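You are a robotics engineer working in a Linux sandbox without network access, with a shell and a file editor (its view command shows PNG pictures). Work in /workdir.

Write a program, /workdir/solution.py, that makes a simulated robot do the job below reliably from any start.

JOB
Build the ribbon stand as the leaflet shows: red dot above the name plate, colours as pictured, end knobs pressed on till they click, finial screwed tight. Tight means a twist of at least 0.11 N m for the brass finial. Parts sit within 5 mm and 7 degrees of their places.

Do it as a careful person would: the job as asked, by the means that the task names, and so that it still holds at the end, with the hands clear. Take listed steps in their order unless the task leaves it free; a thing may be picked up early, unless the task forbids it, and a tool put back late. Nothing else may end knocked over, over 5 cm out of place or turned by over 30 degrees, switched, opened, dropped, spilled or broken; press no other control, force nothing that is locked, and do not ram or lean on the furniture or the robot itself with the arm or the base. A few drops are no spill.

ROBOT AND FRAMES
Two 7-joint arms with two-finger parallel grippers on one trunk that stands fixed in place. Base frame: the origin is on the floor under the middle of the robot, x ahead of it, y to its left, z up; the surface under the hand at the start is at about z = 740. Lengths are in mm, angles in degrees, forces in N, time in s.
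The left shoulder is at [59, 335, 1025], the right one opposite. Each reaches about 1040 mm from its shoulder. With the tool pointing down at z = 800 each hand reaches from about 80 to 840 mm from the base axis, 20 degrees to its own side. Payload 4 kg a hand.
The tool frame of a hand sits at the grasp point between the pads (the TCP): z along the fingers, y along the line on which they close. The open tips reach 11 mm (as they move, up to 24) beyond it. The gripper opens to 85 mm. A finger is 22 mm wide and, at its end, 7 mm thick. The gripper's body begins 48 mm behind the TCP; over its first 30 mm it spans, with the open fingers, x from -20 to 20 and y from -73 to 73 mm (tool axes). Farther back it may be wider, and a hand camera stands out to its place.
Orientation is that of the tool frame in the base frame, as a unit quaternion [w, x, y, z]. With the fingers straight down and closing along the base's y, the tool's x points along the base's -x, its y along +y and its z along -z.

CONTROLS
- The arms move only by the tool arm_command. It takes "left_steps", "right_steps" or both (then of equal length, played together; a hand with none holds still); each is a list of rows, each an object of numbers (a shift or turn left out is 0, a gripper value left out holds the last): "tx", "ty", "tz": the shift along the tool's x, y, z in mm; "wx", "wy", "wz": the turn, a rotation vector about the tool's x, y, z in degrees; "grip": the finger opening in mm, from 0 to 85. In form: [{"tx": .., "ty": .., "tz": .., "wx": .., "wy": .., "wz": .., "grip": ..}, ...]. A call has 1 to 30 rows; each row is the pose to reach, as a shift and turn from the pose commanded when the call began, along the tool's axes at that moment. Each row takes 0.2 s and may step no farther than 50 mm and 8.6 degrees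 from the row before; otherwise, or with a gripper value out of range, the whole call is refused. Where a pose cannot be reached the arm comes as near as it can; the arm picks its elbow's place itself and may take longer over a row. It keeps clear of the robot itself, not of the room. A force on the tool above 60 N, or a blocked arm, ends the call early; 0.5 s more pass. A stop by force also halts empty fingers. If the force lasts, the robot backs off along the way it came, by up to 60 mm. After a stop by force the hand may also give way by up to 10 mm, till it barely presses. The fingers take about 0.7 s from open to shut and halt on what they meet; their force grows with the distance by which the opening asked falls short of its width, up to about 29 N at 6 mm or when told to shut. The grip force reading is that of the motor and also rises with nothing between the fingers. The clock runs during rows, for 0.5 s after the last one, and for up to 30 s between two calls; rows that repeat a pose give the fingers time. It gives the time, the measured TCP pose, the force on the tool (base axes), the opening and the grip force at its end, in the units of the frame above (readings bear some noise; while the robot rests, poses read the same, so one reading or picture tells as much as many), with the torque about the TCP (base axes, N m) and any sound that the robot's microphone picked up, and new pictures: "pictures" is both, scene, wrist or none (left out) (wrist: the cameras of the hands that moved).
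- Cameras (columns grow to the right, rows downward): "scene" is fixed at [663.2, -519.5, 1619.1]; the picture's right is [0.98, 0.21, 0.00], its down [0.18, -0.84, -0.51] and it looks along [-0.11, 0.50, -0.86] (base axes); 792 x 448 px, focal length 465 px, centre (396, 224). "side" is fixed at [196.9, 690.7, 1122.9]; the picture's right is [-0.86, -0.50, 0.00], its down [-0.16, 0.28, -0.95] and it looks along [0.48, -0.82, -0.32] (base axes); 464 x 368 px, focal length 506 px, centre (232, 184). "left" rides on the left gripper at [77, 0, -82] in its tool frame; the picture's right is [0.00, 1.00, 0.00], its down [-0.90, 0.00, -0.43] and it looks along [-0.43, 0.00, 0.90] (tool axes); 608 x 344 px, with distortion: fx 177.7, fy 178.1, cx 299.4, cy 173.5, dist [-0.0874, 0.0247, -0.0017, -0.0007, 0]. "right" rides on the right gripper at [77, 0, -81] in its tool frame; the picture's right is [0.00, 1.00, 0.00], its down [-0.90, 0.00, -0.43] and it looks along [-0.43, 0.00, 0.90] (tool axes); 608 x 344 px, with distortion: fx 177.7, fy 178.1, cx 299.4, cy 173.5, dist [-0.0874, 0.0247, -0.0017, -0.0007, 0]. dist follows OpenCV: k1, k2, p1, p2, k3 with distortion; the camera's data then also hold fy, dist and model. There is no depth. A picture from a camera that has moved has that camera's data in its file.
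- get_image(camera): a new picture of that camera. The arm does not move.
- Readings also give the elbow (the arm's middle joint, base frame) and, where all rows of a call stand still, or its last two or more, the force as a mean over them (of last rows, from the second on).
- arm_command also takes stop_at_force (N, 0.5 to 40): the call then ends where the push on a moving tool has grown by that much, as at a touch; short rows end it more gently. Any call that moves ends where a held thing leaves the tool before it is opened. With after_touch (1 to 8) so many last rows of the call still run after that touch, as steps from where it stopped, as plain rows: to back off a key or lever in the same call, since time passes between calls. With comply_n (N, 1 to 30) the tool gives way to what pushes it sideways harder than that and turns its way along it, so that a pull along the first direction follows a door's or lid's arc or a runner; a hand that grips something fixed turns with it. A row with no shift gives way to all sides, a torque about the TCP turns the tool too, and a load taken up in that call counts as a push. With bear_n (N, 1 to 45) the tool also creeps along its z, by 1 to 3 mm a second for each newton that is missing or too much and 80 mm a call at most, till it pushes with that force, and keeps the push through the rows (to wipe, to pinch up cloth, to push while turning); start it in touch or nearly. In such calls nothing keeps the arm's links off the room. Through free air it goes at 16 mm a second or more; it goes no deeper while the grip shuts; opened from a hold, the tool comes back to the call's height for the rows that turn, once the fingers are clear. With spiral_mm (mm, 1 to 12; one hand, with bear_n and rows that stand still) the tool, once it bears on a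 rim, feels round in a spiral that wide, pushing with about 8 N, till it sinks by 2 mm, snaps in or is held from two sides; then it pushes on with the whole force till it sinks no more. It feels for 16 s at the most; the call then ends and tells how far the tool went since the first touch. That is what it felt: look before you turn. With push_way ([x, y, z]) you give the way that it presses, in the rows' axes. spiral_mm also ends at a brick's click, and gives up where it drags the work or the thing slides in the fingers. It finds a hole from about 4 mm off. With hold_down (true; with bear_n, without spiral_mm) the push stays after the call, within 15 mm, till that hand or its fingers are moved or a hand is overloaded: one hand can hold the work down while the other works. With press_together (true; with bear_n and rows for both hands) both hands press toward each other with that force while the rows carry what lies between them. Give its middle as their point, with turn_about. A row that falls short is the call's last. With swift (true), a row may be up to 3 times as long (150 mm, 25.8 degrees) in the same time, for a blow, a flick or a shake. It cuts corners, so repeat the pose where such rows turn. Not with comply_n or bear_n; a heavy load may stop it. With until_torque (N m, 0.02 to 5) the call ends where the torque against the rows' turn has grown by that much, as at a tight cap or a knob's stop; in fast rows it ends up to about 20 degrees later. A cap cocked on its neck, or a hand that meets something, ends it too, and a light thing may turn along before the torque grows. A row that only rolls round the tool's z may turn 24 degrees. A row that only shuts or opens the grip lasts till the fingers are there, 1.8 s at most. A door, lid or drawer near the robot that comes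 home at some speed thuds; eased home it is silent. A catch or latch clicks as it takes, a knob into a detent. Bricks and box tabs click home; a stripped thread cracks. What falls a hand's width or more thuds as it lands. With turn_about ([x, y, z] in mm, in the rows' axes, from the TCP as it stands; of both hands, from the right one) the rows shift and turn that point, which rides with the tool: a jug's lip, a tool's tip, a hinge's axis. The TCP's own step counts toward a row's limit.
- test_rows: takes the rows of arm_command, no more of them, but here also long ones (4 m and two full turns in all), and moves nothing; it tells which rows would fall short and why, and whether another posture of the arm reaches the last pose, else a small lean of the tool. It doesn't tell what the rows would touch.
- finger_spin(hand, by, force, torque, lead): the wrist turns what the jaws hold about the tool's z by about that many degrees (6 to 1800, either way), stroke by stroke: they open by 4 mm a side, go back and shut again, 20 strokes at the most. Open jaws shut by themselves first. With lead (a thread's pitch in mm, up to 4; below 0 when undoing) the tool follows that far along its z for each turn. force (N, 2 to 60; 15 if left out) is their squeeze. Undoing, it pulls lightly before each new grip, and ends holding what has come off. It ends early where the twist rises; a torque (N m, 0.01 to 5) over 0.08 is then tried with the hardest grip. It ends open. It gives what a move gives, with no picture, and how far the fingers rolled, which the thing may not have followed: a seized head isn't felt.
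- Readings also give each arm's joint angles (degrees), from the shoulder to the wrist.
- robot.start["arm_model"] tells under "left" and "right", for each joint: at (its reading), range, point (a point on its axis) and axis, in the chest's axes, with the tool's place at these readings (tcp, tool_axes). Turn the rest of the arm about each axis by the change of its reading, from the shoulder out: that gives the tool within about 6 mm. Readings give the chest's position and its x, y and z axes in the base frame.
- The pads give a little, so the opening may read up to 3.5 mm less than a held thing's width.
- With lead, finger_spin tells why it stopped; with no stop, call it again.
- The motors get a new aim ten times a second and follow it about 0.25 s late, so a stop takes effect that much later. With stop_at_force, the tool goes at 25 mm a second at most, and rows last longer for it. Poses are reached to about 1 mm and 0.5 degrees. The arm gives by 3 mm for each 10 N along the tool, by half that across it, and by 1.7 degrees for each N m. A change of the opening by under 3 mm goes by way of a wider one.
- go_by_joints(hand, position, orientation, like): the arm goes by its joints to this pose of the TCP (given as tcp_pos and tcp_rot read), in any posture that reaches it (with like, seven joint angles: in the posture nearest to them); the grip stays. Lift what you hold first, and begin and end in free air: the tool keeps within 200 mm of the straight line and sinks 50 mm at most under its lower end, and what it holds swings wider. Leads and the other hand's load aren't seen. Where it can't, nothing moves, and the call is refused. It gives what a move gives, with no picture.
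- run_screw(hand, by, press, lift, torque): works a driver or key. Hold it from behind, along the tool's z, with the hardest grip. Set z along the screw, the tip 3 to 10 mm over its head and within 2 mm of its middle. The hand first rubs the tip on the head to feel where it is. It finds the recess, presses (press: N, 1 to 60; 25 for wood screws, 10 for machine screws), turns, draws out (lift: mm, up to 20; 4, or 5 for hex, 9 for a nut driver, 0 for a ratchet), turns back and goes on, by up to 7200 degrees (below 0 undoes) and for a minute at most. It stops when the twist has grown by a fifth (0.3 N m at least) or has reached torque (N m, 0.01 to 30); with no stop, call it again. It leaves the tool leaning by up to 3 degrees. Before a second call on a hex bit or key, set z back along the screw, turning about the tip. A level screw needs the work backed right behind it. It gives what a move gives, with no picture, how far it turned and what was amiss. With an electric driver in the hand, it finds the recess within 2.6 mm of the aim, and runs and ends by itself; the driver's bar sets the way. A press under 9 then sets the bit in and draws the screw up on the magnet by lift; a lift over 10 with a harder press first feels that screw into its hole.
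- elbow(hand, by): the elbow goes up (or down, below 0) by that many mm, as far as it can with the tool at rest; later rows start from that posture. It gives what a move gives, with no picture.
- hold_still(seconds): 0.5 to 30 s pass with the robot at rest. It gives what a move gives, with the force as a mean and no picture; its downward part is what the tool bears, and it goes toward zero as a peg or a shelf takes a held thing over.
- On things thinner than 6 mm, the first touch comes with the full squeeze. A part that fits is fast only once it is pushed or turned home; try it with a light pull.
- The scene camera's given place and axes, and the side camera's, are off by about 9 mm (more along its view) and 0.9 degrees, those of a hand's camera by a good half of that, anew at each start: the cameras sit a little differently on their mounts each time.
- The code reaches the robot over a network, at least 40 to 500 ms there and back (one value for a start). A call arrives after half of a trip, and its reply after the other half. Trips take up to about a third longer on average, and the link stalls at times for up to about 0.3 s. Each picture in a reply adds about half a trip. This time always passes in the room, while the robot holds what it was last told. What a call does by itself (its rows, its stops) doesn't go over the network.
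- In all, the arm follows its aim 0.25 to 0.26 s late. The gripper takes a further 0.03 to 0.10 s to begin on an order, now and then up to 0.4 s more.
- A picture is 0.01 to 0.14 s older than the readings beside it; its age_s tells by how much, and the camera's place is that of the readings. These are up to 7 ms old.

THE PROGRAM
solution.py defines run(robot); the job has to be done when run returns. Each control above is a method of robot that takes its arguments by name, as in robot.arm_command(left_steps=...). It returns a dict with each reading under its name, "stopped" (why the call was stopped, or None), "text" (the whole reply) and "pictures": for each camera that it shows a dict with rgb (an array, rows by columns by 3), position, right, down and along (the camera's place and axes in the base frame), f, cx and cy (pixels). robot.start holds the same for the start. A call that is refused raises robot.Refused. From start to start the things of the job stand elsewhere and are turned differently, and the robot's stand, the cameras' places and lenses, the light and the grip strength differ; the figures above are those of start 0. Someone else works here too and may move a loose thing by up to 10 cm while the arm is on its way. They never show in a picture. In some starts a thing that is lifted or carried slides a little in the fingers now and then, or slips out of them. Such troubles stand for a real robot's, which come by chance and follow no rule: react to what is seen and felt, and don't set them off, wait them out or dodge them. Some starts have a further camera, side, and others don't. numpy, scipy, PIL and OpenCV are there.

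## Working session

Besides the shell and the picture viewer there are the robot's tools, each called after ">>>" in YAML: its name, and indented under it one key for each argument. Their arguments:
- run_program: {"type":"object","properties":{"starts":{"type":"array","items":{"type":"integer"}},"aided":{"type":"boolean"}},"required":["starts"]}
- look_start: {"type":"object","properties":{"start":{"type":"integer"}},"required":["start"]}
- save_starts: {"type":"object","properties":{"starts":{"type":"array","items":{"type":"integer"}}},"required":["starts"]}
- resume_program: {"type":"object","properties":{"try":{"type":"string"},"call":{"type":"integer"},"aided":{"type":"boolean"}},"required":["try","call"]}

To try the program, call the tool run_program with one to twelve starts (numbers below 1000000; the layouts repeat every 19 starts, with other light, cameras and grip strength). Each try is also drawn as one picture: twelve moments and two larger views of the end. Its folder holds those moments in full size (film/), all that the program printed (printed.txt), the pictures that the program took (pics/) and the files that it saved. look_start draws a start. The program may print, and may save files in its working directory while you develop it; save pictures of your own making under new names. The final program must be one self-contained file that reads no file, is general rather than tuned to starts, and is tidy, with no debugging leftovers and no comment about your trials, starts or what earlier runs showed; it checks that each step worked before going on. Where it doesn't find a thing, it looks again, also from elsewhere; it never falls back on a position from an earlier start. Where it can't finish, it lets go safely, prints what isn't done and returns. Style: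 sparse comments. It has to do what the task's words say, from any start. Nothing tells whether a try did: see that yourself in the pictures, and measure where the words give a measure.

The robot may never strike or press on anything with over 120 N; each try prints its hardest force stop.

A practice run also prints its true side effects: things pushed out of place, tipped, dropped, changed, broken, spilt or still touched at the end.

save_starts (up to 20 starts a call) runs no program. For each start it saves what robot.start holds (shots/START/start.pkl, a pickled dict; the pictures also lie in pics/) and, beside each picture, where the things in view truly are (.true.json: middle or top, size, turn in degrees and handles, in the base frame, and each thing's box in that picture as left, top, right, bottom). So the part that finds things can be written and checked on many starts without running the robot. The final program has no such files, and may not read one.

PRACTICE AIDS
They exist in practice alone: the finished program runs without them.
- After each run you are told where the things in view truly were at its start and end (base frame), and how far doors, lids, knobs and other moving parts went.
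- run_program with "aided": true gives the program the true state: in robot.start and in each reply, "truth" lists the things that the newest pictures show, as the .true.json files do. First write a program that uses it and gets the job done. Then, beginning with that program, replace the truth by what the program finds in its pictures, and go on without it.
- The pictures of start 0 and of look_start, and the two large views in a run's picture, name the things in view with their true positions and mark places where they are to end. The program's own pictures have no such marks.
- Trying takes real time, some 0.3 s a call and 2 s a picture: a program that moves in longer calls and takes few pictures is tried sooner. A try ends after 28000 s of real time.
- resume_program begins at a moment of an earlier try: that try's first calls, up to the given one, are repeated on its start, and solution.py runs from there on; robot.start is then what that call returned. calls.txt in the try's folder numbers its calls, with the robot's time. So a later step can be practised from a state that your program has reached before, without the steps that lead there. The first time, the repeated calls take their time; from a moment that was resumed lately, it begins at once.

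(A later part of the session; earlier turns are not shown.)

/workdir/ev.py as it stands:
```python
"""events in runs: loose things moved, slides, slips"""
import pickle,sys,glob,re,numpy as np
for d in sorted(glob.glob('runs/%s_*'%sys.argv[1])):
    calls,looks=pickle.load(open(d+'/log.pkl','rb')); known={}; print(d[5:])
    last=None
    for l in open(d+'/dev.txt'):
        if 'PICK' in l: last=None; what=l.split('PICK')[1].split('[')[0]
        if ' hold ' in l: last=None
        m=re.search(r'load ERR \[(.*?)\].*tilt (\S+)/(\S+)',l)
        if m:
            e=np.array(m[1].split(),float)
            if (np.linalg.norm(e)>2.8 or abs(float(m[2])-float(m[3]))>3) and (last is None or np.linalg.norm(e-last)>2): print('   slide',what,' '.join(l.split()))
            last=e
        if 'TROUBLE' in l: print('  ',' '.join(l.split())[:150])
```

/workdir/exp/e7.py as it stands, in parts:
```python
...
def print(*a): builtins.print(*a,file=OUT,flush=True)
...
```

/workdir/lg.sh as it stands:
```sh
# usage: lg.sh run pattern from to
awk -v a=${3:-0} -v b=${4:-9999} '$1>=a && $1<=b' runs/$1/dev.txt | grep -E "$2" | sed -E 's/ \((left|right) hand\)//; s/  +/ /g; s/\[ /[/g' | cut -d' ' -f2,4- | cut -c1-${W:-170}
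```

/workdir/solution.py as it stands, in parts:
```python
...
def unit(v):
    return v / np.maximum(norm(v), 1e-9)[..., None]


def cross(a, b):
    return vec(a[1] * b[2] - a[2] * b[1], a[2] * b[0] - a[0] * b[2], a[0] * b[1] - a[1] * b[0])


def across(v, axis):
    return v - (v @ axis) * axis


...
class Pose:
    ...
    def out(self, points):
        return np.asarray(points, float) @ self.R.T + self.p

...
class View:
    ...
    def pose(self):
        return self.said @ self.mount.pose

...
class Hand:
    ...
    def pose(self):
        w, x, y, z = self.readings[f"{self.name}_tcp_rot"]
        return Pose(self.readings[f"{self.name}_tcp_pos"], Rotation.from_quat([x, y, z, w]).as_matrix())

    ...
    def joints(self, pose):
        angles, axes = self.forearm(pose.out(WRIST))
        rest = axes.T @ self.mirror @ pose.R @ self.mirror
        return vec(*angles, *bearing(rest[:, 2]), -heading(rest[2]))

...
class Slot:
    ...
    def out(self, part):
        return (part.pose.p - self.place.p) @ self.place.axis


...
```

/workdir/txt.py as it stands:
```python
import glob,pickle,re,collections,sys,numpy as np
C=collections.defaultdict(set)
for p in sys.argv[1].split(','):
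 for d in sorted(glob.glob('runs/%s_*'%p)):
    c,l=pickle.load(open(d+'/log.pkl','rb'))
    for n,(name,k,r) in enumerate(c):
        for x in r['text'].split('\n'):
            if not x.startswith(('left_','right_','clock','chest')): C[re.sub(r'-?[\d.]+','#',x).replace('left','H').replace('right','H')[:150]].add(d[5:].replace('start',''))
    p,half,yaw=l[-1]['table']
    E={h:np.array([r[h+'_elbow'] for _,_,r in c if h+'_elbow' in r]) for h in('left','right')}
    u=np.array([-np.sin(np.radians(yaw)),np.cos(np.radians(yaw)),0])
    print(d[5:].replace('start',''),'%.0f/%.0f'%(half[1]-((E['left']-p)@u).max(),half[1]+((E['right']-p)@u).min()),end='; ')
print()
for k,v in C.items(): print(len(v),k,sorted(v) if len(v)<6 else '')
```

>>> run_program:
  starts: [100,12,117,115,121,125,127,128,130,133,135,137]
  aided: false

```text
start 100: the program ran to its end; ended at 1216 s after 471 calls; force stops 0; side effects: none; picture: runs/020_start100/film.png
truly, at the start (base frame, mm): iron foot middle [467.0, -5.0, 761.0], turned -3.0 degrees; wooden post middle [624.0, -1.0, 848.0], turned 158.0 degrees; spool arm middle [306.0, 192.0, 789.0], turned -74.0 degrees; small red ribbon spool middle [440.0, -199.0, 755.0], turned -148.0 degrees; spool arm middle [324.0, 125.0, 789.0], turned -74.0 degrees; small gold ribbon spool middle [573.0, -383.0, 755.0], turned 145.0 degrees; spool arm middle [373.0, 211.0, 789.0], turned -74.0 degrees; small blue ribbon spool middle [529.0, -116.0, 755.0], turned -85.0 degrees; spool arm middle [392.0, 144.0, 789.0], turned -74.0 degrees; small pink ribbon spool middle [363.0, -320.0, 755.0], turned -9.0 degrees; brass finial middle [334.0, -81.0, 758.0], turned -121.0 degrees; end knob middle [462.0, 156.0, 750.0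], turned 127.0 degrees; end knob middle [334.0, 43.0, 750.0], turned -73.0 degrees; end knob middle [329.0, -12.0, 750.0], turned -90.0 degrees; end knob middle [404.0, -106.0, 750.0], turned -104.0 degrees; arm holder middle [349.0, 168.0, 755.0], turned -74.0 degrees
truly, at the end (base frame, mm): iron foot middle [487.0, 12.0, 761.0], turned -90.0 degrees; wooden post middle [488.0, 12.0, 860.0], turned -90.0 degrees; spool arm middle [488.0, 44.0, 897.0], turned -179.0 degrees; small red ribbon spool middle [488.0, 52.0, 818.0], turned 1.0 degrees; spool arm middle [488.0, -19.0, 933.0], turned -179.0 degrees; small gold ribbon spool middle [488.0, -28.0, 854.0], turned 1.0 degrees; spool arm middle [488.0, 44.0, 819.0], turned -177.0 degrees; small blue ribbon spool middle [487.0, 54.0, 896.0], turned 3.0 degrees; spool arm middle [488.0, -19.0, 855.0], turned 180.0 degrees; small pink ribbon spool middle [487.0, -26.0, 932.0], turned -179.0 degrees; brass finial middle [488.0, 12.0, 975.0], turned -136.0 degrees; end knob middle [488.0, 86.0, 818.0], turned 0.0 degrees; end knob middle [487.0, 85.0, 896.0], turned 2.0 degrees; end knob middle [488.0, -60.0, 932.0], turned -2.0 degrees; end knob middle [488.0, -61.0, 854.0], turned -3.0 degrees
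The ribbon stand is built.
calls 471 clock 1216 cpu 49

start 12: the program ran to its end; ended at 1214 s after 472 calls; force stops 0; side effects: none; picture: runs/020_start12/film.png
truly, at the start (base frame, mm): iron foot middle [440.0, 118.0, 761.0], turned -88.0 degrees; wooden post middle [660.0, 353.0, 848.0], turned -33.0 degrees; spool arm middle [343.0, 366.0, 789.0], turned -76.0 degrees; small red ribbon spool middle [693.0, -281.0, 755.0], turned -52.0 degrees; spool arm middle [360.0, 299.0, 789.0], turned -76.0 degrees; small gold ribbon spool middle [510.0, -202.0, 755.0], turned 117.0 degrees; spool arm middle [410.0, 384.0, 789.0], turned -76.0 degrees; small blue ribbon spool middle [611.0, 164.0, 755.0], turned -133.0 degrees; spool arm middle [428.0, 316.0, 789.0], turned -76.0 degrees; small pink ribbon spool middle [419.0, -196.0, 755.0], turned -120.0 degrees; brass finial middle [512.0, -34.0, 758.0], turned -48.0 degrees; end knob middle [325.0, 151.0, 750.0], turned 151.0 degrees; end knob middle [337.0, 97.0, 750.0], turned -97.0 degrees; end knob middle [408.0, -68.0, 750.0], turned -60.0 degrees; end knob middle [531.0, -101.0, 750.0], turned 101.0 degrees; arm holder middle [385.0, 341.0, 755.0], turned -76.0 degrees
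truly, at the end (base frame, mm): iron foot middle [440.0, 118.0, 761.0], turned -88.0 degrees; wooden post middle [440.0, 117.0, 860.0], turned -88.0 degrees; spool arm middle [440.0, 149.0, 897.0], turned -8.0 degrees; small red ribbon spool middle [439.0, 159.0, 818.0], turned -80.0 degrees; spool arm middle [441.0, 86.0, 933.0], turned -178.0 degrees; small gold ribbon spool middle [442.0, 76.0, 854.0], turned 101.0 degrees; spool arm middle [439.0, 149.0, 819.0], turned -8.0 degrees; small blue ribbon spool middle [440.0, 158.0, 896.0], turned -1.0 degrees; spool arm middle [441.0, 86.0, 855.0], turned -177.0 degrees; small pink ribbon spool middle [442.0, 77.0, 932.0], turned 1.0 degrees; brass finial middle [440.0, 117.0, 975.0], turned -16.0 degrees; end knob middle [438.0, 190.0, 818.0], turned 2.0 degrees; end knob middle [438.0, 190.0, 896.0], turned -174.0 degrees; end knob middle [443.0, 45.0, 854.0], turned -3.0 degrees; end knob middle [443.0, 45.0, 932.0], turned 165.0 degrees; arm holder middle [385.0, 342.0, 755.0], turned -76.0 degrees
At the gold spool: the gold spool was not between the fingers.
The ribbon stand is built.
calls 472 clock 1214 cpu 55

start 117: the program ran to its end; ended at 1315 s after 469 calls; force stops 0; side effects: none; picture: runs/020_start117/film.png
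truly, at the start (base frame, mm): iron foot middle [525.0, 1.0, 761.0], turned 90.0 degrees; wooden post middle [327.0, 150.0, 848.0], turned 112.0 degrees; spool arm middle [421.0, 228.0, 789.0], turned -82.0 degrees; small red ribbon spool middle [300.0, -245.0, 755.0], turned -86.0 degrees; spool arm middle [430.0, 158.0, 789.0], turned -82.0 degrees; small gold ribbon spool middle [588.0, -513.0, 755.0], turned -171.0 degrees; spool arm middle [490.0, 237.0, 789.0], turned -82.0 degrees; small blue ribbon spool middle [565.0, -270.0, 755.0], turned 87.0 degrees; spool arm middle [499.0, 167.0, 789.0], turned -82.0 degrees; small pink ribbon spool middle [502.0, -431.0, 755.0], turned -156.0 degrees; brass finial middle [421.0, -383.0, 758.0], turned -133.0 degrees; end knob middle [330.0, 83.0, 750.0], turned 42.0 degrees; end knob middle [378.0, 17.0, 750.0], turned -60.0 degrees; end knob middle [371.0, -199.0, 750.0], turned 153.0 degrees; end knob middle [446.0, -210.0, 750.0], turned 130.0 degrees; arm holder middle [460.0, 198.0, 755.0], turned -82.0 degrees
truly, at the end (base frame, mm): iron foot middle [525.0, 1.0, 761.0], turned 89.0 degrees; wooden post middle [525.0, 1.0, 860.0], turned 90.0 degrees; spool arm middle [526.0, 32.0, 933.0], turned -171.0 degrees; small red ribbon spool middle [525.0, -40.0, 818.0], turned -1.0 degrees; spool arm middle [525.0, -30.0, 897.0], turned 180.0 degrees; small gold ribbon spool middle [525.0, 41.0, 854.0], turned -180.0 degrees; spool arm middle [525.0, 32.0, 855.0], turned -3.0 degrees; small blue ribbon spool middle [525.0, -39.0, 896.0], turned 6.0 degrees; spool arm middle [525.0, -30.0, 819.0], turned -180.0 degrees; small pink ribbon spool middle [526.0, 40.0, 932.0], turned -1.0 degrees; brass finial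 middle [525.0, 1.0, 975.0], turned 46.0 degrees; end knob middle [525.0, 74.0, 854.0], turned 155.0 degrees; end knob middle [526.0, 74.0, 932.0], turned -180.0 degrees; end knob middle [525.0, -72.0, 818.0], turned 7.0 degrees; end knob middle [524.0, -72.0, 896.0], turned 4.0 degrees
The ribbon stand is built.
calls 469 clock 1315 cpu 45

start 115: the program ran to its end; ended at 1433 s after 548 calls; force stops 0; side effects: none; picture: runs/020_start115/film.png
truly, at the start (base frame, mm): iron foot middle [519.0, 66.0, 761.0], turned 133.0 degrees; wooden post middle [596.0, 388.0, 848.0], turned 37.0 degrees; spool arm middle [441.0, 328.0, 789.0], turned -92.0 degrees; small red ribbon spool middle [465.0, -103.0, 755.0], turned -83.0 degrees; spool arm middle [438.0, 258.0, 789.0], turned -92.0 degrees; small gold ribbon spool middle [626.0, -360.0, 755.0], turned -28.0 degrees; spool arm middle [511.0, 325.0, 789.0], turned -92.0 degrees; small blue ribbon spool middle [426.0, -283.0, 755.0], turned 123.0 degrees; spool arm middle [508.0, 255.0, 789.0], turned -92.0 degrees; small pink ribbon spool middle [343.0, -99.0, 755.0], turned 41.0 degrees; brass finial middle [573.0, -201.0, 758.0], turned 76.0 degrees; end knob middle [393.0, 166.0, 750.0], turned 4.0 degrees; end knob middle [571.0, 257.0, 750.0], turned 49.0 degrees; end knob middle [331.0, 212.0, 750.0], turned 51.0 degrees; end knob middle [610.0, -63.0, 750.0], turned -171.0 degrees; arm holder middle [475.0, 292.0, 755.0], turned -92.0 degrees
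truly, at the end (base frame, mm): iron foot middle [519.0, 65.0, 761.0], turned 90.0 degrees; wooden post middle [519.0, 65.0, 860.0], turned 90.0 degrees; spool arm middle [519.0, 96.0, 933.0], turned -9.0 degrees; small red ribbon spool middle [518.0, 26.0, 818.0], turned -6.0 degrees; spool arm middle [519.0, 33.0, 897.0], turned -178.0 degrees; small gold ribbon spool middle [519.0, 105.0, 854.0], turned -177.0 degrees; spool arm middle [519.0, 96.0, 855.0], turned -170.0 degrees; small blue ribbon spool middle [519.0, 24.0, 896.0], turned 180.0 degrees; spool arm middle [518.0, 33.0, 819.0], turned 180.0 degrees; small pink ribbon spool middle [518.0, 104.0, 932.0], turned 175.0 degrees; brass finial middle [519.0, 65.0, 975.0], turned -179.0 degrees; end knob middle [519.0, -8.0, 896.0], turned 177.0 degrees; end knob middle [518.0, 137.0, 932.0], turned 0.0 degrees; end knob middle [519.0, 137.0, 854.0], turned 170.0 degrees; end knob middle [518.0, -8.0, 818.0], turned -1.0 degrees; arm holder middle [475.0, 290.0, 755.0], turned -93.0 degrees
At the blue spool: the blue spool slipped out of the fingers.
At the knob for the pink spool: the knob slipped out of the fingers.
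The ribbon stand is built.
calls 548 clock 1433 cpu 69

start 121: the program ran to its end; ended at 1141 s after 438 calls; force stops 0; side effects: none; picture: runs/020_start121/film.png
truly, at the start (base frame, mm): iron foot middle [581.0, 153.0, 761.0], turned -84.0 degrees; wooden post middle [404.0, 46.0, 848.0], turned 121.0 degrees; spool arm middle [392.0, 313.0, 789.0], turned -81.0 degrees; small red ribbon spool middle [516.0, -383.0, 755.0], turned -61.0 degrees; spool arm middle [404.0, 244.0, 789.0], turned -81.0 degrees; small gold ribbon spool middle [619.0, -367.0, 755.0], turned 44.0 degrees; spool arm middle [461.0, 324.0, 789.0], turned -81.0 degrees; small blue ribbon spool middle [469.0, -252.0, 755.0], turned -14.0 degrees; spool arm middle [473.0, 255.0, 789.0], turned -81.0 degrees; small pink ribbon spool middle [516.0, -32.0, 755.0], turned -79.0 degrees; brass finial middle [601.0, -239.0, 758.0], turned 148.0 degrees; end knob middle [498.0, 399.0, 750.0], turned 67.0 degrees; end knob middle [337.0, 99.0, 750.0], turned -116.0 degrees; end knob middle [295.0, 45.0, 750.0], turned -23.0 degrees; end knob middle [287.0, -93.0, 750.0], turned -128.0 degrees; arm holder middle [433.0, 284.0, 755.0], turned -81.0 degrees
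truly, at the end (base frame, mm): iron foot middle [514.0, 122.0, 761.0], turned -83.0 degrees; wooden post middle [514.0, 122.0, 860.0], turned -83.0 degrees; spool arm middle [510.0, 153.0, 897.0], turned -3.0 degrees; small red ribbon spool middle [509.0, 162.0, 818.0], turned -91.0 degrees; spool arm middle [518.0, 91.0, 933.0], turned -173.0 degrees; small gold ribbon spool middle [519.0, 81.0, 854.0], turned -176.0 degrees; spool arm middle [510.0, 153.0, 819.0], turned -4.0 degrees; small blue ribbon spool middle [509.0, 162.0, 896.0], turned -174.0 degrees; spool arm middle [518.0, 91.0, 855.0], turned -173.0 degrees; small pink ribbon spool middle [518.0, 83.0, 932.0], turned -20.0 degrees; brass finial middle [514.0, 122.0, 975.0], turned -100.0 degrees; end knob middle [506.0, 194.0, 818.0], turned -176.0 degrees; end knob middle [506.0, 194.0, 896.0], turned -167.0 degrees; end knob middle [523.0, 49.0, 932.0], turned -168.0 degrees; end knob middle [522.0, 49.0, 854.0], turned 7.0 degrees; arm holder middle [433.0, 285.0, 755.0], turned -81.0 degrees
At the foot: the foot is not where it was.
The ribbon stand is built.
calls 438 clock 1141 cpu 49

start 125: the program ran to its end; ended at 1274 s after 487 calls; force stops 0; side effects: none; picture: runs/020_start125/film.png
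truly, at the start (base frame, mm): iron foot middle [530.0, 13.0, 761.0], turned 96.0 degrees; wooden post middle [542.0, 184.0, 848.0], turned -51.0 degrees; spool arm middle [332.0, 109.0, 789.0], turned -88.0 degrees; small red ribbon spool middle [639.0, -401.0, 755.0], turned 171.0 degrees; spool arm middle [334.0, 39.0, 789.0], turned -88.0 degrees; small gold ribbon spool middle [400.0, -150.0, 755.0], turned -12.0 degrees; spool arm middle [402.0, 111.0, 789.0], turned -88.0 degrees; small blue ribbon spool middle [527.0, -231.0, 755.0], turned -4.0 degrees; spool arm middle [404.0, 41.0, 789.0], turned -88.0 degrees; small pink ribbon spool middle [524.0, -383.0, 755.0], turned -120.0 degrees; brass finial middle [314.0, -366.0, 758.0], turned 15.0 degrees; end knob middle [245.0, 102.0, 750.0], turned -6.0 degrees; end knob middle [425.0, -65.0, 750.0], turned 81.0 degrees; end knob middle [278.0, -159.0, 750.0], turned -126.0 degrees; end knob middle [368.0, -226.0, 750.0], turned 162.0 degrees; arm holder middle [368.0, 75.0, 755.0], turned -88.0 degrees
truly, at the end (base frame, mm): iron foot middle [530.0, 13.0, 761.0], turned 96.0 degrees; wooden post middle [530.0, 13.0, 860.0], turned 96.0 degrees; spool arm middle [527.0, 44.0, 933.0], turned -174.0 degrees; small red ribbon spool middle [533.0, -27.0, 818.0], turned 5.0 degrees; spool arm middle [533.0, -18.0, 897.0], turned 5.0 degrees; small gold ribbon spool middle [526.0, 53.0, 854.0], turned -175.0 degrees; spool arm middle [527.0, 44.0, 855.0], turned -165.0 degrees; small blue ribbon spool middle [533.0, -26.0, 896.0], turned -175.0 degrees; spool arm middle [533.0, -18.0, 819.0], turned -4.0 degrees; small pink ribbon spool middle [526.0, 52.0, 932.0], turned 4.0 degrees; brass finial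 middle [530.0, 13.0, 975.0], turned -109.0 degrees; end knob middle [523.0, 85.0, 854.0], turned -180.0 degrees; end knob middle [523.0, 85.0, 932.0], turned -174.0 degrees; end knob middle [537.0, -60.0, 896.0], turned 5.0 degrees; end knob middle [537.0, -60.0, 818.0], turned 8.0 degrees
At the finial: the finial is not where it was.
The ribbon stand is built.
calls 487 clock 1274 cpu 57

start 127: the program ran to its end; ended at 1267 s after 451 calls; force stops 0; side effects: none; picture: runs/020_start127/film.png
truly, at the start (base frame, mm): iron foot middle [562.0, 151.0, 761.0], turned -13.0 degrees; wooden post middle [740.0, 349.0, 848.0], turned -104.0 degrees; spool arm middle [490.0, 346.0, 789.0], turned -85.0 degrees; small red ribbon spool middle [533.0, -385.0, 755.0], turned 12.0 degrees; spool arm middle [497.0, 277.0, 789.0], turned -85.0 degrees; small gold ribbon spool middle [502.0, -201.0, 755.0], turned 128.0 degrees; spool arm middle [560.0, 353.0, 789.0], turned -85.0 degrees; small blue ribbon spool middle [396.0, -153.0, 755.0], turned -76.0 degrees; spool arm middle [566.0, 283.0, 789.0], turned -85.0 degrees; small pink ribbon spool middle [630.0, -55.0, 755.0], turned 31.0 degrees; brass finial middle [584.0, -246.0, 758.0], turned -110.0 degrees; end knob middle [445.0, 208.0, 750.0], turned -82.0 degrees; end knob middle [413.0, 93.0, 750.0], turned -97.0 degrees; end knob middle [418.0, 23.0, 750.0], turned 49.0 degrees; end knob middle [583.0, -149.0, 750.0], turned 64.0 degrees; arm holder middle [528.0, 315.0, 755.0], turned -85.0 degrees
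truly, at the end (base frame, mm): iron foot middle [562.0, 69.0, 761.0], turned -90.0 degrees; wooden post middle [562.0, 69.0, 860.0], turned -90.0 degrees; spool arm middle [562.0, 100.0, 897.0], turned -10.0 degrees; small red ribbon spool middle [563.0, 109.0, 818.0], turned 180.0 degrees; spool arm middle [563.0, 38.0, 933.0], turned -171.0 degrees; small gold ribbon spool middle [562.0, 30.0, 854.0], turned 5.0 degrees; spool arm middle [563.0, 101.0, 819.0], turned -4.0 degrees; small blue ribbon spool middle [562.0, 109.0, 896.0], turned -178.0 degrees; spool arm middle [562.0, 38.0, 855.0], turned -171.0 degrees; small pink ribbon spool middle [563.0, 29.0, 932.0], turned 179.0 degrees; brass finial middle [562.0, 69.0, 975.0], turned 10.0 degrees; end knob middle [563.0, 142.0, 818.0], turned -178.0 degrees; end knob middle [562.0, 142.0, 896.0], turned -175.0 degrees; end knob middle [563.0, -3.0, 932.0], turned 179.0 degrees; end knob middle [562.0, -4.0, 854.0], turned 176.0 degrees; arm holder middle [528.0, 315.0, 755.0], turned -85.0 degrees
The ribbon stand is built.
calls 451 clock 1266 cpu 54

start 128: the program ran to its end; ended at 1329 s after 495 calls; force stops 0; side effects: none; picture: runs/020_start128/film.png
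truly, at the start (base frame, mm): iron foot middle [447.0, 47.0, 761.0], turned 105.0 degrees; wooden post middle [590.0, 286.0, 848.0], turned -84.0 degrees; spool arm middle [325.0, 254.0, 789.0], turned -72.0 degrees; small red ribbon spool middle [302.0, -320.0, 755.0], turned -1.0 degrees; spool arm middle [346.0, 188.0, 789.0], turned -72.0 degrees; small gold ribbon spool middle [540.0, -438.0, 755.0], turned -174.0 degrees; spool arm middle [391.0, 276.0, 789.0], turned -72.0 degrees; small blue ribbon spool middle [428.0, -130.0, 755.0], turned -125.0 degrees; spool arm middle [413.0, 209.0, 789.0], turned -72.0 degrees; small pink ribbon spool middle [460.0, -236.0, 755.0], turned -174.0 degrees; brass finial middle [366.0, -335.0, 758.0], turned 171.0 degrees; end knob middle [256.0, 172.0, 750.0], turned 36.0 degrees; end knob middle [332.0, 125.0, 750.0], turned -20.0 degrees; end knob middle [274.0, 58.0, 750.0], turned -132.0 degrees; end knob middle [341.0, -165.0, 750.0], turned 104.0 degrees; arm holder middle [369.0, 232.0, 755.0], turned -72.0 degrees
truly, at the end (base frame, mm): iron foot middle [447.0, 47.0, 761.0], turned 105.0 degrees; wooden post middle [447.0, 47.0, 860.0], turned 105.0 degrees; spool arm middle [439.0, 77.0, 933.0], turned -165.0 degrees; small red ribbon spool middle [458.0, 8.0, 818.0], turned -163.0 degrees; spool arm middle [455.0, 17.0, 897.0], turned -165.0 degrees; small gold ribbon spool middle [436.0, 86.0, 854.0], turned 15.0 degrees; spool arm middle [439.0, 77.0, 855.0], turned -163.0 degrees; small blue ribbon spool middle [457.0, 8.0, 896.0], turned 13.0 degrees; spool arm middle [455.0, 17.0, 819.0], turned -165.0 degrees; small pink ribbon spool middle [437.0, 85.0, 932.0], turned 13.0 degrees; brass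 finial middle [447.0, 47.0, 975.0], turned -68.0 degrees; end knob middle [428.0, 117.0, 854.0], turned 22.0 degrees; end knob middle [428.0, 117.0, 932.0], turned -165.0 degrees; end knob middle [466.0, -23.0, 896.0], turned 15.0 degrees; end knob middle [466.0, -23.0, 818.0], turned -172.0 degrees; arm holder middle [369.0, 231.0, 755.0], turned -73.0 degrees
The ribbon stand is built.
calls 495 clock 1329 cpu 46

start 130: the program ran to its end; ended at 1384 s after 541 calls; force stops 0; side effects: none; picture: runs/020_start130/film.png
truly, at the start (base frame, mm): iron foot middle [597.0, -23.0, 761.0], turned 97.0 degrees; wooden post middle [784.0, 253.0, 848.0], turned 77.0 degrees; spool arm middle [523.0, 334.0, 789.0], turned -79.0 degrees; small red ribbon spool middle [466.0, -374.0, 755.0], turned 113.0 degrees; spool arm middle [537.0, 266.0, 789.0], turned -79.0 degrees; small gold ribbon spool middle [623.0, -164.0, 755.0], turned 8.0 degrees; spool arm middle [592.0, 348.0, 789.0], turned -79.0 degrees; small blue ribbon spool middle [607.0, -272.0, 755.0], turned 72.0 degrees; spool arm middle [606.0, 279.0, 789.0], turned -79.0 degrees; small pink ribbon spool middle [483.0, -250.0, 755.0], turned -75.0 degrees; brass finial middle [650.0, -380.0, 758.0], turned -130.0 degrees; end knob middle [463.0, 401.0, 750.0], turned -117.0 degrees; end knob middle [404.0, 28.0, 750.0], turned -83.0 degrees; end knob middle [473.0, -132.0, 750.0], turned 93.0 degrees; end knob middle [707.0, -50.0, 750.0], turned -127.0 degrees; arm holder middle [564.0, 307.0, 755.0], turned -79.0 degrees
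truly, at the end (base frame, mm): iron foot middle [597.0, -23.0, 761.0], turned 97.0 degrees; wooden post middle [597.0, -22.0, 860.0], turned 97.0 degrees; spool arm middle [593.0, 9.0, 933.0], turned -3.0 degrees; small red ribbon spool middle [602.0, -61.0, 818.0], turned 10.0 degrees; spool arm middle [601.0, -54.0, 819.0], turned -174.0 degrees; small gold ribbon spool middle [592.0, 18.0, 854.0], turned 1.0 degrees; spool arm middle [594.0, 8.0, 855.0], turned -3.0 degrees; small blue ribbon spool middle [602.0, -62.0, 896.0], turned 110.0 degrees; spool arm middle [601.0, -53.0, 897.0], turned -172.0 degrees; small pink ribbon spool middle [592.0, 17.0, 932.0], turned -169.0 degrees; brass finial middle [597.0, -22.0, 975.0], turned 163.0 degrees; end knob middle [589.0, 50.0, 854.0], turned 5.0 degrees; end knob middle [606.0, -95.0, 818.0], turned 2.0 degrees; end knob middle [588.0, 50.0, 932.0], turned -101.0 degrees; end knob middle [607.0, -95.0, 896.0], turned 5.0 degrees; arm holder middle [564.0, 307.0, 755.0], turned -78.0 degrees
At the arm for the blue spool: the arm slipped out of the fingers.
At the arm for the blue spool: the right hand did not get through (stopped in row 1 (right hand): the held thing left the tool; the commanded pose is now the measured one).
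At the arm for the red spool: the arm did not stay where it was put.
At the knob for the red spool: the knob slipped out of the fingers.
The ribbon stand is built.
calls 541 clock 1384 cpu 72

start 133: the program ran to its end; ended at 1427 s after 505 calls; force stops 0; side effects: none; picture: runs/020_start133/film.png
truly, at the start (base frame, mm): iron foot middle [617.0, -41.0, 761.0], turned -46.0 degrees; wooden post middle [702.0, 268.0, 848.0], turned -84.0 degrees; spool arm middle [555.0, 180.0, 789.0], turned -84.0 degrees; small red ribbon spool middle [630.0, -207.0, 755.0], turned -127.0 degrees; spool arm middle [563.0, 110.0, 789.0], turned -84.0 degrees; small gold ribbon spool middle [762.0, -311.0, 755.0], turned 128.0 degrees; spool arm middle [625.0, 188.0, 789.0], turned -84.0 degrees; small blue ribbon spool middle [413.0, -325.0, 755.0], turned -138.0 degrees; spool arm middle [633.0, 118.0, 789.0], turned -84.0 degrees; small pink ribbon spool middle [650.0, -323.0, 755.0], turned -168.0 degrees; brass finial middle [570.0, -298.0, 758.0], turned -49.0 degrees; end knob middle [438.0, 162.0, 750.0], turned 93.0 degrees; end knob middle [466.0, -107.0, 750.0], turned -163.0 degrees; end knob middle [462.0, 73.0, 750.0], turned -70.0 degrees; end knob middle [403.0, -120.0, 750.0], turned -132.0 degrees; arm holder middle [594.0, 149.0, 755.0], turned -84.0 degrees
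truly, at the end (base frame, mm): iron foot middle [599.0, -40.0, 761.0], turned -90.0 degrees; wooden post middle [599.0, -41.0, 860.0], turned -90.0 degrees; spool arm middle [599.0, -9.0, 897.0], turned -10.0 degrees; small red ribbon spool middle [599.0, -1.0, 818.0], turned 1.0 degrees; spool arm middle [599.0, -72.0, 933.0], turned 179.0 degrees; small gold ribbon spool middle [598.0, -79.0, 854.0], turned -3.0 degrees; spool arm middle [599.0, -9.0, 819.0], turned -10.0 degrees; small blue ribbon spool middle [599.0, 0.0, 896.0], turned 1.0 degrees; spool arm middle [599.0, -72.0, 855.0], turned 179.0 degrees; small pink ribbon spool middle [598.0, -80.0, 932.0], turned -2.0 degrees; brass finial middle [599.0, -41.0, 975.0], turned 86.0 degrees; end knob middle [599.0, 32.0, 818.0], turned 6.0 degrees; end knob middle [598.0, -113.0, 932.0], turned -1.0 degrees; end knob middle [599.0, 32.0, 896.0], turned -177.0 degrees; end knob middle [598.0, -113.0, 854.0], turned 1.0 degrees
At the blue spool: the blue spool was not between the fingers.
The ribbon stand is built.
calls 505 clock 1426 cpu 76

start 135: the program ran to its end; ended at 1204 s after 444 calls; force stops 0; side effects: none; picture: runs/020_start135/film.png
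truly, at the start (base frame, mm): iron foot middle [603.0, -36.0, 761.0], turned 91.0 degrees; wooden post middle [575.0, 100.0, 848.0], turned -35.0 degrees; spool arm middle [418.0, 216.0, 789.0], turned -73.0 degrees; small red ribbon spool middle [402.0, -317.0, 755.0], turned -75.0 degrees; spool arm middle [439.0, 149.0, 789.0], turned -73.0 degrees; small gold ribbon spool middle [531.0, -197.0, 755.0], turned 114.0 degrees; spool arm middle [486.0, 236.0, 789.0], turned -73.0 degrees; small blue ribbon spool middle [661.0, -235.0, 755.0], turned -105.0 degrees; spool arm middle [506.0, 169.0, 789.0], turned -73.0 degrees; small pink ribbon spool middle [632.0, -323.0, 755.0], turned 78.0 degrees; brass finial middle [620.0, -161.0, 758.0], turned -152.0 degrees; end knob middle [641.0, 114.0, 750.0], turned -115.0 degrees; end knob middle [439.0, 17.0, 750.0], turned -62.0 degrees; end knob middle [359.0, -52.0, 750.0], turned -121.0 degrees; end knob middle [482.0, -39.0, 750.0], turned 106.0 degrees; arm holder middle [462.0, 193.0, 755.0], turned -73.0 degrees
truly, at the end (base frame, mm): iron foot middle [603.0, -36.0, 761.0], turned 91.0 degrees; wooden post middle [603.0, -36.0, 860.0], turned 91.0 degrees; spool arm middle [603.0, -5.0, 933.0], turned -170.0 degrees; small red ribbon spool middle [604.0, -76.0, 818.0], turned -87.0 degrees; spool arm middle [603.0, -67.0, 897.0], turned -169.0 degrees; small gold ribbon spool middle [602.0, 5.0, 854.0], turned 178.0 degrees; spool arm middle [603.0, -5.0, 855.0], turned -170.0 degrees; small blue ribbon spool middle [604.0, -77.0, 896.0], turned -148.0 degrees; spool arm middle [603.0, -67.0, 819.0], turned -9.0 degrees; small pink ribbon spool middle [603.0, 5.0, 932.0], turned 179.0 degrees; brass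 finial middle [603.0, -36.0, 975.0], turned 178.0 degrees; end knob middle [603.0, 37.0, 932.0], turned -2.0 degrees; end knob middle [602.0, 37.0, 854.0], turned -177.0 degrees; end knob middle [604.0, -109.0, 818.0], turned 0.0 degrees; end knob middle [604.0, -109.0, 896.0], turned 9.0 degrees
At the red spool: the red spool was not between the fingers.
The ribbon stand is built.
calls 444 clock 1204 cpu 51

start 137: the program ran to its end; ended at 1174 s after 429 calls; force stops 0; side effects: none; picture: runs/020_start137/film.png
truly, at the start (base frame, mm): iron foot middle [580.0, 35.0, 761.0], turned -133.0 degrees; wooden post middle [437.0, 343.0, 848.0], turned -14.0 degrees; spool arm middle [475.0, 245.0, 789.0], turned -95.0 degrees; small red ribbon spool middle [489.0, -400.0, 755.0], turned -107.0 degrees; spool arm middle [469.0, 175.0, 789.0], turned -95.0 degrees; small gold ribbon spool middle [766.0, -283.0, 755.0], turned 85.0 degrees; spool arm middle [545.0, 239.0, 789.0], turned -95.0 degrees; small blue ribbon spool middle [539.0, -257.0, 755.0], turned -155.0 degrees; spool arm middle [539.0, 170.0, 789.0], turned -95.0 degrees; small pink ribbon spool middle [458.0, -148.0, 755.0], turned 29.0 degrees; brass finial middle [581.0, -122.0, 758.0], turned 126.0 degrees; end knob middle [626.0, 251.0, 750.0], turned -84.0 degrees; end knob middle [376.0, 79.0, 750.0], turned -94.0 degrees; end knob middle [415.0, 2.0, 750.0], turned 154.0 degrees; end knob middle [681.0, -228.0, 750.0], turned 35.0 degrees; arm holder middle [507.0, 207.0, 755.0], turned -95.0 degrees
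truly, at the end (base frame, mm): iron foot middle [579.0, 35.0, 761.0], turned -90.0 degrees; wooden post middle [579.0, 35.0, 860.0], turned -90.0 degrees; spool arm middle [579.0, 66.0, 897.0], turned -9.0 degrees; small red ribbon spool middle [579.0, 75.0, 818.0], turned -1.0 degrees; spool arm middle [579.0, 3.0, 933.0], turned -179.0 degrees; small gold ribbon spool middle [580.0, -5.0, 854.0], turned 7.0 degrees; spool arm middle [579.0, 66.0, 819.0], turned -9.0 degrees; small blue ribbon spool middle [578.0, 76.0, 896.0], turned 3.0 degrees; spool arm middle [579.0, 3.0, 855.0], turned -179.0 degrees; small pink ribbon spool middle [579.0, -3.0, 932.0], turned -180.0 degrees; brass finial middle [579.0, 35.0, 975.0], turned -173.0 degrees; end knob middle [578.0, 107.0, 896.0], turned 1.0 degrees; end knob middle [579.0, 107.0, 818.0], turned -176.0 degrees; end knob middle [580.0, -38.0, 932.0], turned 2.0 degrees; end knob middle [580.0, -38.0, 854.0], turned 179.0 degrees
The ribbon stand is built.
calls 429 clock 1174 cpu 47
```

```bash
cd /workdir; python3 txt.py 020; python3 el3.py 020; python3 ev.py 020 2>&1 | tail -20 | cut -c1-200
```

```text
020_100 180/70; 020_115 93/54; 020_117 63/192; 020_12 214/58; 020_121 89/116; 020_125 67/214; 020_127 186/75; 020_128 42/139; 020_130 92/81; 020_133 114/126; 020_135 118/102; 020_137 158/122; 
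12 H joints allow a turn about the tool's z of: [#, #] 
12 taken 
12 stopped in row # (H hand): the force on the tool changed by as much as was asked; the commanded pose now lies on the row's line, as far along as the t 
12 fingers rolled: # 
12 strokes: # 
12 stopped: the twist at the wrist rose to the torque asked for 
12 heard: snap 
2 heard: thud ['020_115', '020_130']
2 stopped in row # (H hand): the held thing H the tool; the commanded pose is now the measured one ['020_115', '020_130']
1 H hand out of reach, approached as far as the arm can: row # ['020_128']
1 H hand out of reach, approached as far as the arm can: row # (row #: joint #, # at its end (# is at the shoulder); short by # mm and # degrees) ['020_128']
per 100 units [-15.285  -7.302  -5.422   0.137   7.234  11.818  24.302]
[ 0.014 -0.035 -0.029 -0.062 -0.019  0.127] 12.735548715656659 8.32188572834054
L [115.515 199.105 317.055 448.294 644.215 940.48 ]
planned margin [ 94.819 111.32  135.82  164.047 274.614] true [ 42.     61.627 103.333 168.1   311.05 ] swivel [-104.345  -31.142    7.743   39.699   57.744]
   455 1212.5 TROUBLE the knob slipped out of the fingers
020_start117
020_start12
   244 690.5 TROUBLE the gold spool was not between the fingers
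020_start121
   48 98.8 TROUBLE the foot is not where it was
020_start125
   72 154.7 TROUBLE the finial is not where it was
020_start127
020_start128
020_start130
   137 468.7 TROUBLE the arm slipped out of the fingers
   138 469.6 TROUBLE the right hand did not get through (stopped in row 1 (right hand): the held thing left the tool; the commanded pose is now the measu
   226 666.5 TROUBLE the arm did not stay where it was put
   384 1034.1 TROUBLE the knob slipped out of the fingers
020_start133
   269 820.8 TROUBLE the blue spool was not between the fingers
020_start135
   205 633.4 TROUBLE the red spool was not between the fingers
020_start137
```

```bash
cd /workdir && for s in 12 133 135; do n=$(grep "not between" runs/020_start$s/dev.txt | awk '{print $1}' | head -1); echo == $s; W=170 sh lg.sh 020_start$s . $((n-6)) $((n)); W=170 sh lg.sh 020_start$s REFIND $n $((n+50)); done
```

```text
== 12
238 r raise_elbow<travel<pick_up [512.2 -207.4 831.4] el 12 F [-0.2 0.6 -0.6] w 80.6 
239 pic right look<look<pick_up #47
239 confirm gold spool True agree 1.00/91 moved 0.4 0.0 
240 r move<grasp<pick_up [512.6 -206.4 810.1] n4 off [0. 0.5 -0.5] 0.2 el 17 F [0. -0.1 0.4] w 80.6 
241 r feel<grasp<pick_up [512.3 -206.3 765.6] n10 off [-0.3 0.6 -0. ] 0.3 el 19 F [0.4 0. 0.2] w 80.6 
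242 r grip<grasp<pick_up [512.3 -206.4 765.6] n2 off [-0.1 0.2 -0. ] 0.2 el 19 F [-0.1 -0.8 0.1] w 52.4 
243 r grip<grasp<pick_up [512.3 -206.4 765.6] n2 off [-0.1 0.1 -0. ] 0.1 el 19 F [0.2 0. 0.3] w 80.5 
244 r move<grasp<pick_up [512.1 -206.7 831.4] n7 off [-0.5 0.2 0.8] 0.2 el 10 F [0.6 0.9 0. ] w 80.5 
244 TROUBLE the gold spool was not between the fingers
265 REFIND gold spool True [481.1 -295.3 755. ] [0. 0. 1.] 
== 133
263 l raise_elbow<travel<pick_up [413.9 -319.1 831.8] el 21 F [-0.6 -0.5 0.3] w 80.8 
264 pic left look<look<pick_up #55
264 confirm blue spool True agree 0.98/91 moved 0.5 0.0 
265 l move<grasp<pick_up [412.8 -321.2 809.6] n4 off [-1.2 -0.5 -1. ] 0.2 el 21 F [-0.3 -0.4 0.3] w 80.8 
266 l feel<grasp<pick_up [414. -321. 765.] n10 off [0. -0.3 -0.6] 0.2 el 30 F [0.4 0.2 0.1] w 80.8 
267 l grip<grasp<pick_up [414.3 -320.8 765.3] n2 off [0.3 0. -0. ] 0.5 el 28 F [0.1 1.1 1. ] w 51.7 
268 l grip<grasp<pick_up [414.3 -320.8 765.4] n2 off [0.2 0. 0.1] 0.2 el 31 F [0.4 0.2 0. ] w 81.0 
269 l move<grasp<pick_up [412.9 -321.1 829.9] n7 off [-1.1 -0.4 -0.7] 0.2 el 22 F [-0.2 -0.2 -0.4] w 81.0 
269 TROUBLE the blue spool was not between the fingers
295 REFIND blue spool False [412.8 -325.2 755. ] [0. 0. 1.] 
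== 135
199 r move<travel<pick_up [401.2 -321.6 831.2] n14 off [-0.7 0.2 0.6] 0.3 el 3 F [0.3 -0.1 -0.4] w 80.9 
200 pic right look<look<pick_up #42
200 confirm red spool True agree 1.00/91 moved 0.1 0.0 
201 r move<grasp<pick_up [401.3 -321.7 810.3] n4 off [-0.5 0.2 -0.3] 0.4 el 6 F [-0.7 -0.1 -0.1] w 80.9 
202 r feel<grasp<pick_up [401.7 -321.5 764.6] n10 off [-0.1 0.4 -1. ] 0.2 el 13 F [-0.2 -0.7 0. ] w 80.9 
203 r grip<grasp<pick_up [401.7 -321.6 764.8] n2 off [-0. 0.1 -0.3] 0.1 el 14 F [0.1 -0.1 -1.3] w 52.4 
204 r grip<grasp<pick_up [401.7 -321.6 764.8] n2 off [-0. 0. -0.2] 0.0 el 14 F [0.4 -0.1 0.2] w 80.9 
205 r move<grasp<pick_up [401.9 -322.7 830.7] n7 off [0.1 -0.8 0.1] 0.2 el 2 F [-0.8 0.2 0.5] w 80.3 
205 TROUBLE the red spool was not between the fingers
225 REFIND red spool True [403.2 -387.1 755. ] [0. 0. 1.] 
```

```bash
cd /workdir && n=$(grep "out of reach" runs/020_start128/dev.txt | awk '{print $1}' | head -1); grep -c "out of reach" runs/020_start128/dev.txt; W=230 sh lg.sh 020_start128 . $((n-5)) $((n+8)); for d in runs/020_*; do echo -n "$d: "; grep -oE "^ *[0-9]+ .* el [0-9]+" $d/dev.txt | awk '$NF>190{printf "%s:%s ", $1,$NF}'; echo; done
```

```text
9
164 l grip<pick_up<fetch [320.4 62.1 949.3] n2 off [0.1 0.4 0.1] 0.0 el 133 F [-0.8 0.7 -0.1] w 38.7 
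165 l move<travel<pick_up [167.5 190.7 933.8] n17 off [-0.7 1.1 0.8] 0.4 el 147 F [-0.2 0.1 -0.5] w 38.7 
166 l move<travel<pick_up [331. 246.4 890.2] n8 off [-0.2 0.7 -0.3] 0.4 el 197 F [-1.4 -0.1 0. ] w 38.7 
167 l raise_elbow<travel<pick_up [331.4 246.3 889.9] el 174 F [-0.6 0.2 -0.7] w 38.7 
168 l move<travel<pick_up [394.7 283.8 875.9] n4 off [1.4 0.2 1. ] 0.3 el 200 F [-0.6 -0.5 -0.4] w 38.7 
169 l raise_elbow<travel<pick_up [394.6 283.4 876.3] el 200 F [-0.3 -0.8 0.6] w 38.7 ['left hand out of reach, approached as far as the arm can: row 1']
170 pic left look<look<pick_up #32
170 confirm holder True agree 0.94/117 moved 0.2 0.1 
171 l move<grasp<pick_up [392.6 283. 854.3] n4 off [-0.8 -0.4 -0.6] 0.3 el 203 F [-0.3 0. 1.4] w 38.7 
172 l feel<grasp<pick_up [395.3 280.2 819.7] n10 off [1.9 -3.2 9.8] 0.8 el 213 F [0.2 0.1 0.3] w 38.7 ['left hand out of reach, approached as far as the arm can: row 9 (row 9: joint 1, 7 at its end (1 is at the shoulder); short by
173 l grip<grasp<pick_up [395.2 280.2 819.7] n2 off [-0.1 0. 0. ] 0.0 el 213 F [-0.7 -0.4 0.1] w 14.9 
174 l pick_up<fetch<mount [393.8 280.8 883.8] n11 off [-1.4 0.6 -0.9] 0.1 el 204 F [-0.2 0.5 -0.4] w 14.9 
175 l raise_elbow<travel<mount [393.6 280.6 883.5] el 197 F [-0.4 0. -0.6] w 14.9 ['left hand out of reach, approached as far as the arm can: row 1']
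176 l move<travel<mount [401.5 215.1 912.3] n15 off [-1. -0.7 -0. ] 0.4 el 246 F [0.3 -0.5 0.8] w 14.9 
176 load 
177 l raise_elbow<travel<mount [401.6 215. 912.4] el 173 F [0.5 0.4 -0.1] w 14.9 
runs/020_start100: 417:195 
runs/020_start115: 
runs/020_start117: 
runs/020_start12: 
runs/020_start121: 
runs/020_start125: 161:196 
runs/020_start127: 
runs/020_start128: 81:262 93:232 107:277 121:248 123:227 124:220 127:221 130:234 131:227 132:226 133:226 134:235 166:197 168:200 169:200 171:203 172:213 173:213 174:204 175:197 176:246 178:278 180:209 187:212 188:228 189:223 190:225 191:236 262:225 270:230 271:224 272:228 273:230 274:225 275:223 276:223 277:238 281:196 320:198 322:199 328:222 329:225 330:221 331:221 332:229 374:224 376:267 377:197 378:227 379:196 382:193 385:247 386:242 387:242 388:246 389:246 390:247 391:247 392:259 395:237 396:210 457:211 459:216 465:223 466:225 467:224 468:228 469:228 470:226 471:231 472:231 473:232 474:231 475:243 478:201 491:207 
runs/020_start130: 257:531 
runs/020_start133: 
runs/020_start135: 
runs/020_start137: 
```

```bash
cd /workdir && cat > el4.py <<'EOF'
import glob,pickle,sys,numpy as np
import solution as S
np.set_printoptions(precision=0,suppress=True,linewidth=200)
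def swivel(H,e):
    w=H.pose.out(S.WRIST)
    reach=H.mirror@w-S.SHOULDER_JOINT; way=S.unit(reach); up=S.unit(S.across(S.Z,way))
    a=H.mirror@e-S.SHOULDER_JOINT
    return np.degrees(np.arctan2(a@np.cross(up,way),a@up))
c,l=pickle.load(open('runs/%s/log.pkl'%sys.argv[1],'rb'))
R={}
f=lambda a:' '.join('%d'%round(x) for x in a)
for n,(name,k,r) in enumerate(c,1):
    R.update(r)
    h=k.get('hand') or ('left' if 'left_steps' in k else 'right' if 'right_steps' in k else None)
    if not h or not int(sys.argv[3])<=n<=int(sys.argv[4]) or h[0] not in sys.argv[2]: continue
    H=S.Hand(None,R,h); e=np.array(R[h+'_elbow'])
    print(n,h[0],name[:5],len(k.get(h+'_steps',[])) or round(k.get('by',0)),'wr',f(H.pose.out(S.WRIST)),'| el',f(e),'| sw %.0f'%swivel(H,e),'| q',f(R[h+'_joint angles']),'| plan',f(H.joints(H.pose)))
EOF
python3 el4.py 020_start128 l 70 135; python3 el4.py 020_start130 lr 254 262
```

```text
79 l arm_c 2 wr 391 468 1421 | el 93 369 1441 | sw 5 | q -45 8 -26 87 3 86 109 | plan -69 10 -56 88 8 87 103
80 l arm_c 11 wr 240 306 1317 | el -46 225 1420 | sw -22 | q -46 -20 -36 126 15 53 52 | plan -141 17 -158 127 39 69 16
81 l arm_c 14 wr 108 117 1202 | el -113 230 1397 | sw -37 | q -33 -27 -83 137 -21 11 29 | plan 8 10 -77 138 76 47 -74
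82 l elbow 43 wr 108 118 1202 | el -18 283 1435 | sw -16 | q -38 -12 -102 137 60 19 -53 | plan 7 9 -78 138 76 47 -74
93 l arm_c 13 wr 246 287 1309 | el 132 578 1359 | sw 56 | q -70 38 -125 126 58 99 -16 | plan -132 15 -154 127 43 66 12
94 l elbow 71 wr 247 287 1309 | el 0 444 1423 | sw 18 | q -110 18 -135 126 49 70 8 | plan -132 15 -154 127 43 66 12
95 l arm_c 11 wr 386 472 1420 | el 89 561 1376 | sw 54 | q -80 34 -99 87 34 97 74 | plan -71 10 -57 89 8 86 104
96 l elbow 64 wr 386 471 1419 | el 75 420 1431 | sw 18 | q -75 14 -64 87 12 87 100 | plan -72 9 -58 89 8 86 104
107 l arm_c 16 wr 175 -29 1273 | el -89 119 1358 | sw -47 | q -58 -37 -96 104 14 63 102 | plan 44 17 -36 106 51 92 56
108 l elbow 69 wr 175 -27 1274 | el 16 200 1424 | sw -17 | q -80 -18 -139 105 39 74 76 | plan 44 17 -36 106 51 92 56
110 l arm_c 12 wr 216 -68 1291 | el 20 149 1402 | sw -24 | q -82 -25 -132 94 10 76 32 | plan 48 21 -29 95 33 86 2
111 l elbow 14 wr 216 -67 1291 | el 47 167 1413 | sw -16 | q -91 -22 -147 94 16 77 25 | plan 48 21 -29 95 33 86 2
113 l arm_c 2 wr 216 -67 1291 | el 47 167 1413 | sw -16 | q -91 -22 -147 94 16 77 25 | plan 48 21 -29 95 33 86 2
114 l arm_c 14 wr 397 238 1183 | el 185 212 1408 | sw -16 | q -142 -23 -145 118 -12 72 140 | plan -8 22 -30 119 3 69 110
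115 l arm_c 6 wr 463 342 1145 | el 274 254 1379 | sw -16 | q -165 -32 -152 111 -25 72 175 | plan -18 31 -23 112 -7 64 147
117 l arm_c 4 wr 460 340 1121 | el 288 264 1370 | sw -14 | q -168 -34 -156 113 -26 67 175 | plan -17 34 -21 114 -7 59 148
118 l arm_c 10 wr 460 343 1081 | el 316 287 1354 | sw -10 | q -174 -38 -164 115 -25 59 175 | plan -15 39 -19 115 -6 53 150
119 l arm_c 2 wr 460 343 1081 | el 316 287 1354 | sw -10 | q -174 -38 -164 115 -25 59 176 | plan -15 39 -19 115 -6 53 150
120 l arm_c 11 wr 461 344 1145 | el 272 259 1383 | sw -15 | q -166 -32 -153 112 -25 71 175 | plan -18 31 -23 112 -7 63 148
121 l arm_c 25 wr 422 393 1138 | el 299 190 1342 | sw -37 | q -152 -40 -120 118 -59 98 50 | plan -28 29 -24 119 -41 61 20
122 l elbow 51 wr 422 393 1137 | el 266 288 1388 | sw -15 | q -173 -30 -152 118 -52 81 40 | plan -28 29 -24 119 -41 61 20
123 l arm_c 16 wr 398 421 1132 | el 298 228 1359 | sw -32 | q -160 -37 -125 121 -73 99 -40 | plan -34 28 -25 122 -61 58 -56
124 l elbow 36 wr 398 421 1132 | el 292 233 1362 | sw -30 | q -161 -36 -126 121 -73 98 -41 | plan -34 28 -25 122 -61 58 -56
127 l arm_c 2 wr 398 421 1133 | el 292 232 1361 | sw -30 | q -161 -36 -126 121 -73 98 -41 | plan -34 28 -25 122 -61 58 -56
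130 l arm_c 7 wr 395 411 1101 | el 316 221 1341 | sw -33 | q -161 -41 -128 124 -75 97 -35 | plan -30 32 -22 125 -65 55 -50
131 l arm_c 5 wr 400 398 1102 | el 311 217 1344 | sw -31 | q -159 -40 -128 124 -76 96 -37 | plan -28 32 -22 125 -66 54 -50
132 l arm_c 29 wr 410 359 1102 | el 297 190 1344 | sw -31 | q -153 -40 -129 123 -82 94 -41 | plan -21 33 -22 124 -72 51 -50
133 l arm_c 2 wr 410 359 1102 | el 297 190 1344 | sw -31 | q -153 -40 -129 123 -82 94 -41 | plan -21 33 -22 124 -72 51 -50
134 l arm_c 9 wr 393 422 1102 | el 320 228 1337 | sw -33 | q -162 -41 -126 124 -74 98 -34 | plan -32 32 -22 125 -63 56 -50
254 r arm_c 11 wr 388 -197 1075 | el 285 -237 1368 | sw -0 | q 23 35 2 124 -5 18 9 | plan 7 37 -20 124 33 22 -28
255 r arm_c 2 wr 388 -197 1075 | el 285 -237 1368 | sw -0 | q 23 35 2 124 -5 18 9 | plan 7 37 -20 124 33 22 -28
256 r arm_c 11 wr 389 -198 1140 | el 226 -261 1402 | sw -0 | q 24 26 3 121 -3 31 8 | plan 3 28 -25 121 21 33 -17
257 r arm_c 23 wr 293 -157 905 | el 65 51 846 | sw -104 | q 91 114 83 134 5 -55 -25 | plan 27 65 -12 132 153 95 -87
258 r elbow 354 wr 294 -156 907 | el 312 -42 1199 | sw -15 | q 50 65 17 133 -29 -81 69 | plan 27 65 -12 132 153 95 -86
259 l arm_c 15 wr 468 52 1236 | el 297 282 1368 | sw 22 | q 13 36 -35 86 21 61 64 | plan 21 32 -21 87 11 59 71
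260 r arm_c 2 wr 294 -156 907 | el 312 -42 1199 | sw -15 | q 50 65 17 133 -29 -81 69 | plan 27 65 -12 132 153 95 -86
```

```bash
cd /workdir && cat > el5.py <<'EOF'
import glob,pickle,sys,numpy as np
import solution as S
for d in sorted(sum(([x[:-8] for x in glob.glob('runs/%s_*/log.pkl'%a)] for a in sys.argv[1].split(',')),[])):
    c,l=pickle.load(open(d+'/log.pkl','rb'))
    R={};out=[];st={}
    for n,(name,k,r) in enumerate(c,1):
        R.update(r)
        h=k.get('hand') or ('left' if 'left_steps' in k else 'right' if 'right_steps' in k else None)
        if not h: continue
        q=R[h+'_joint angles']; H=S.Hand(None,R,h)
        s=('S' if q[1]<-2 else '')+('W' if q[5]<-2 else '')+('L' if max(abs(q[i]) for i in(0,2,4,6))>172 else '')
        if 'out of reach' in r['text']: out.append('%d%s!!'%(n,h[0]))
        if s.strip('L')!=st.get(h,''): out.append('%d%s:%s'%(n,h[0],s or '-'))
        st[h]=s.strip('L')
    if out: print(d[5:],' '.join(out)[:170])
EOF
python3 el5.py 015,016,017,019,020
```

```text
016_start10 247l!!
016_start12 80l:S 90l:- 100l:S 102l:- 317r!! 318r!! 319r!! 320r!! 321r!! 322r!! 323r!!
016_start15 98r:S 101r:-
017_start18 393r:W 396r:-
017_start8 80r:S 82r:-
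020_start100 96r:S 97r:- 126r:S 127r:- 294r:S 295r:- 470r:S 471r:-
020_start117 99l:S 100l:- 223l:S 224l:- 294l:S 295l:- 307l:S 308l:-
020_start12 54r:S 55r:- 77l:S 88l:- 99l:S 101l:- 132l:S 133l:- 142r:S 143r:- 193r:S 194r:- 219r:S 220r:- 306r:S 307r:- 361r:S 362r:- 418r:S 419r:-
020_start121 93l:S 106l:- 114l:S 117l:- 246r:S 247r:-
020_start125 130l:S 131l:- 142l:S 143l:- 325l:S 326l:-
020_start128 80l:S 93l:- 107l:S 169l!! 172l!! 175l!! 223l:- 224l:S 263l!! 280l!! 295l:- 296l:S 377l!! 379l!! 395l!! 427l:- 428l:S 478l!! 487l:- 488l:S 494l:- 495l:S
020_start130 257r:W 274r:-
020_start133 92l:S 93l:- 104l:S 105l:-
```

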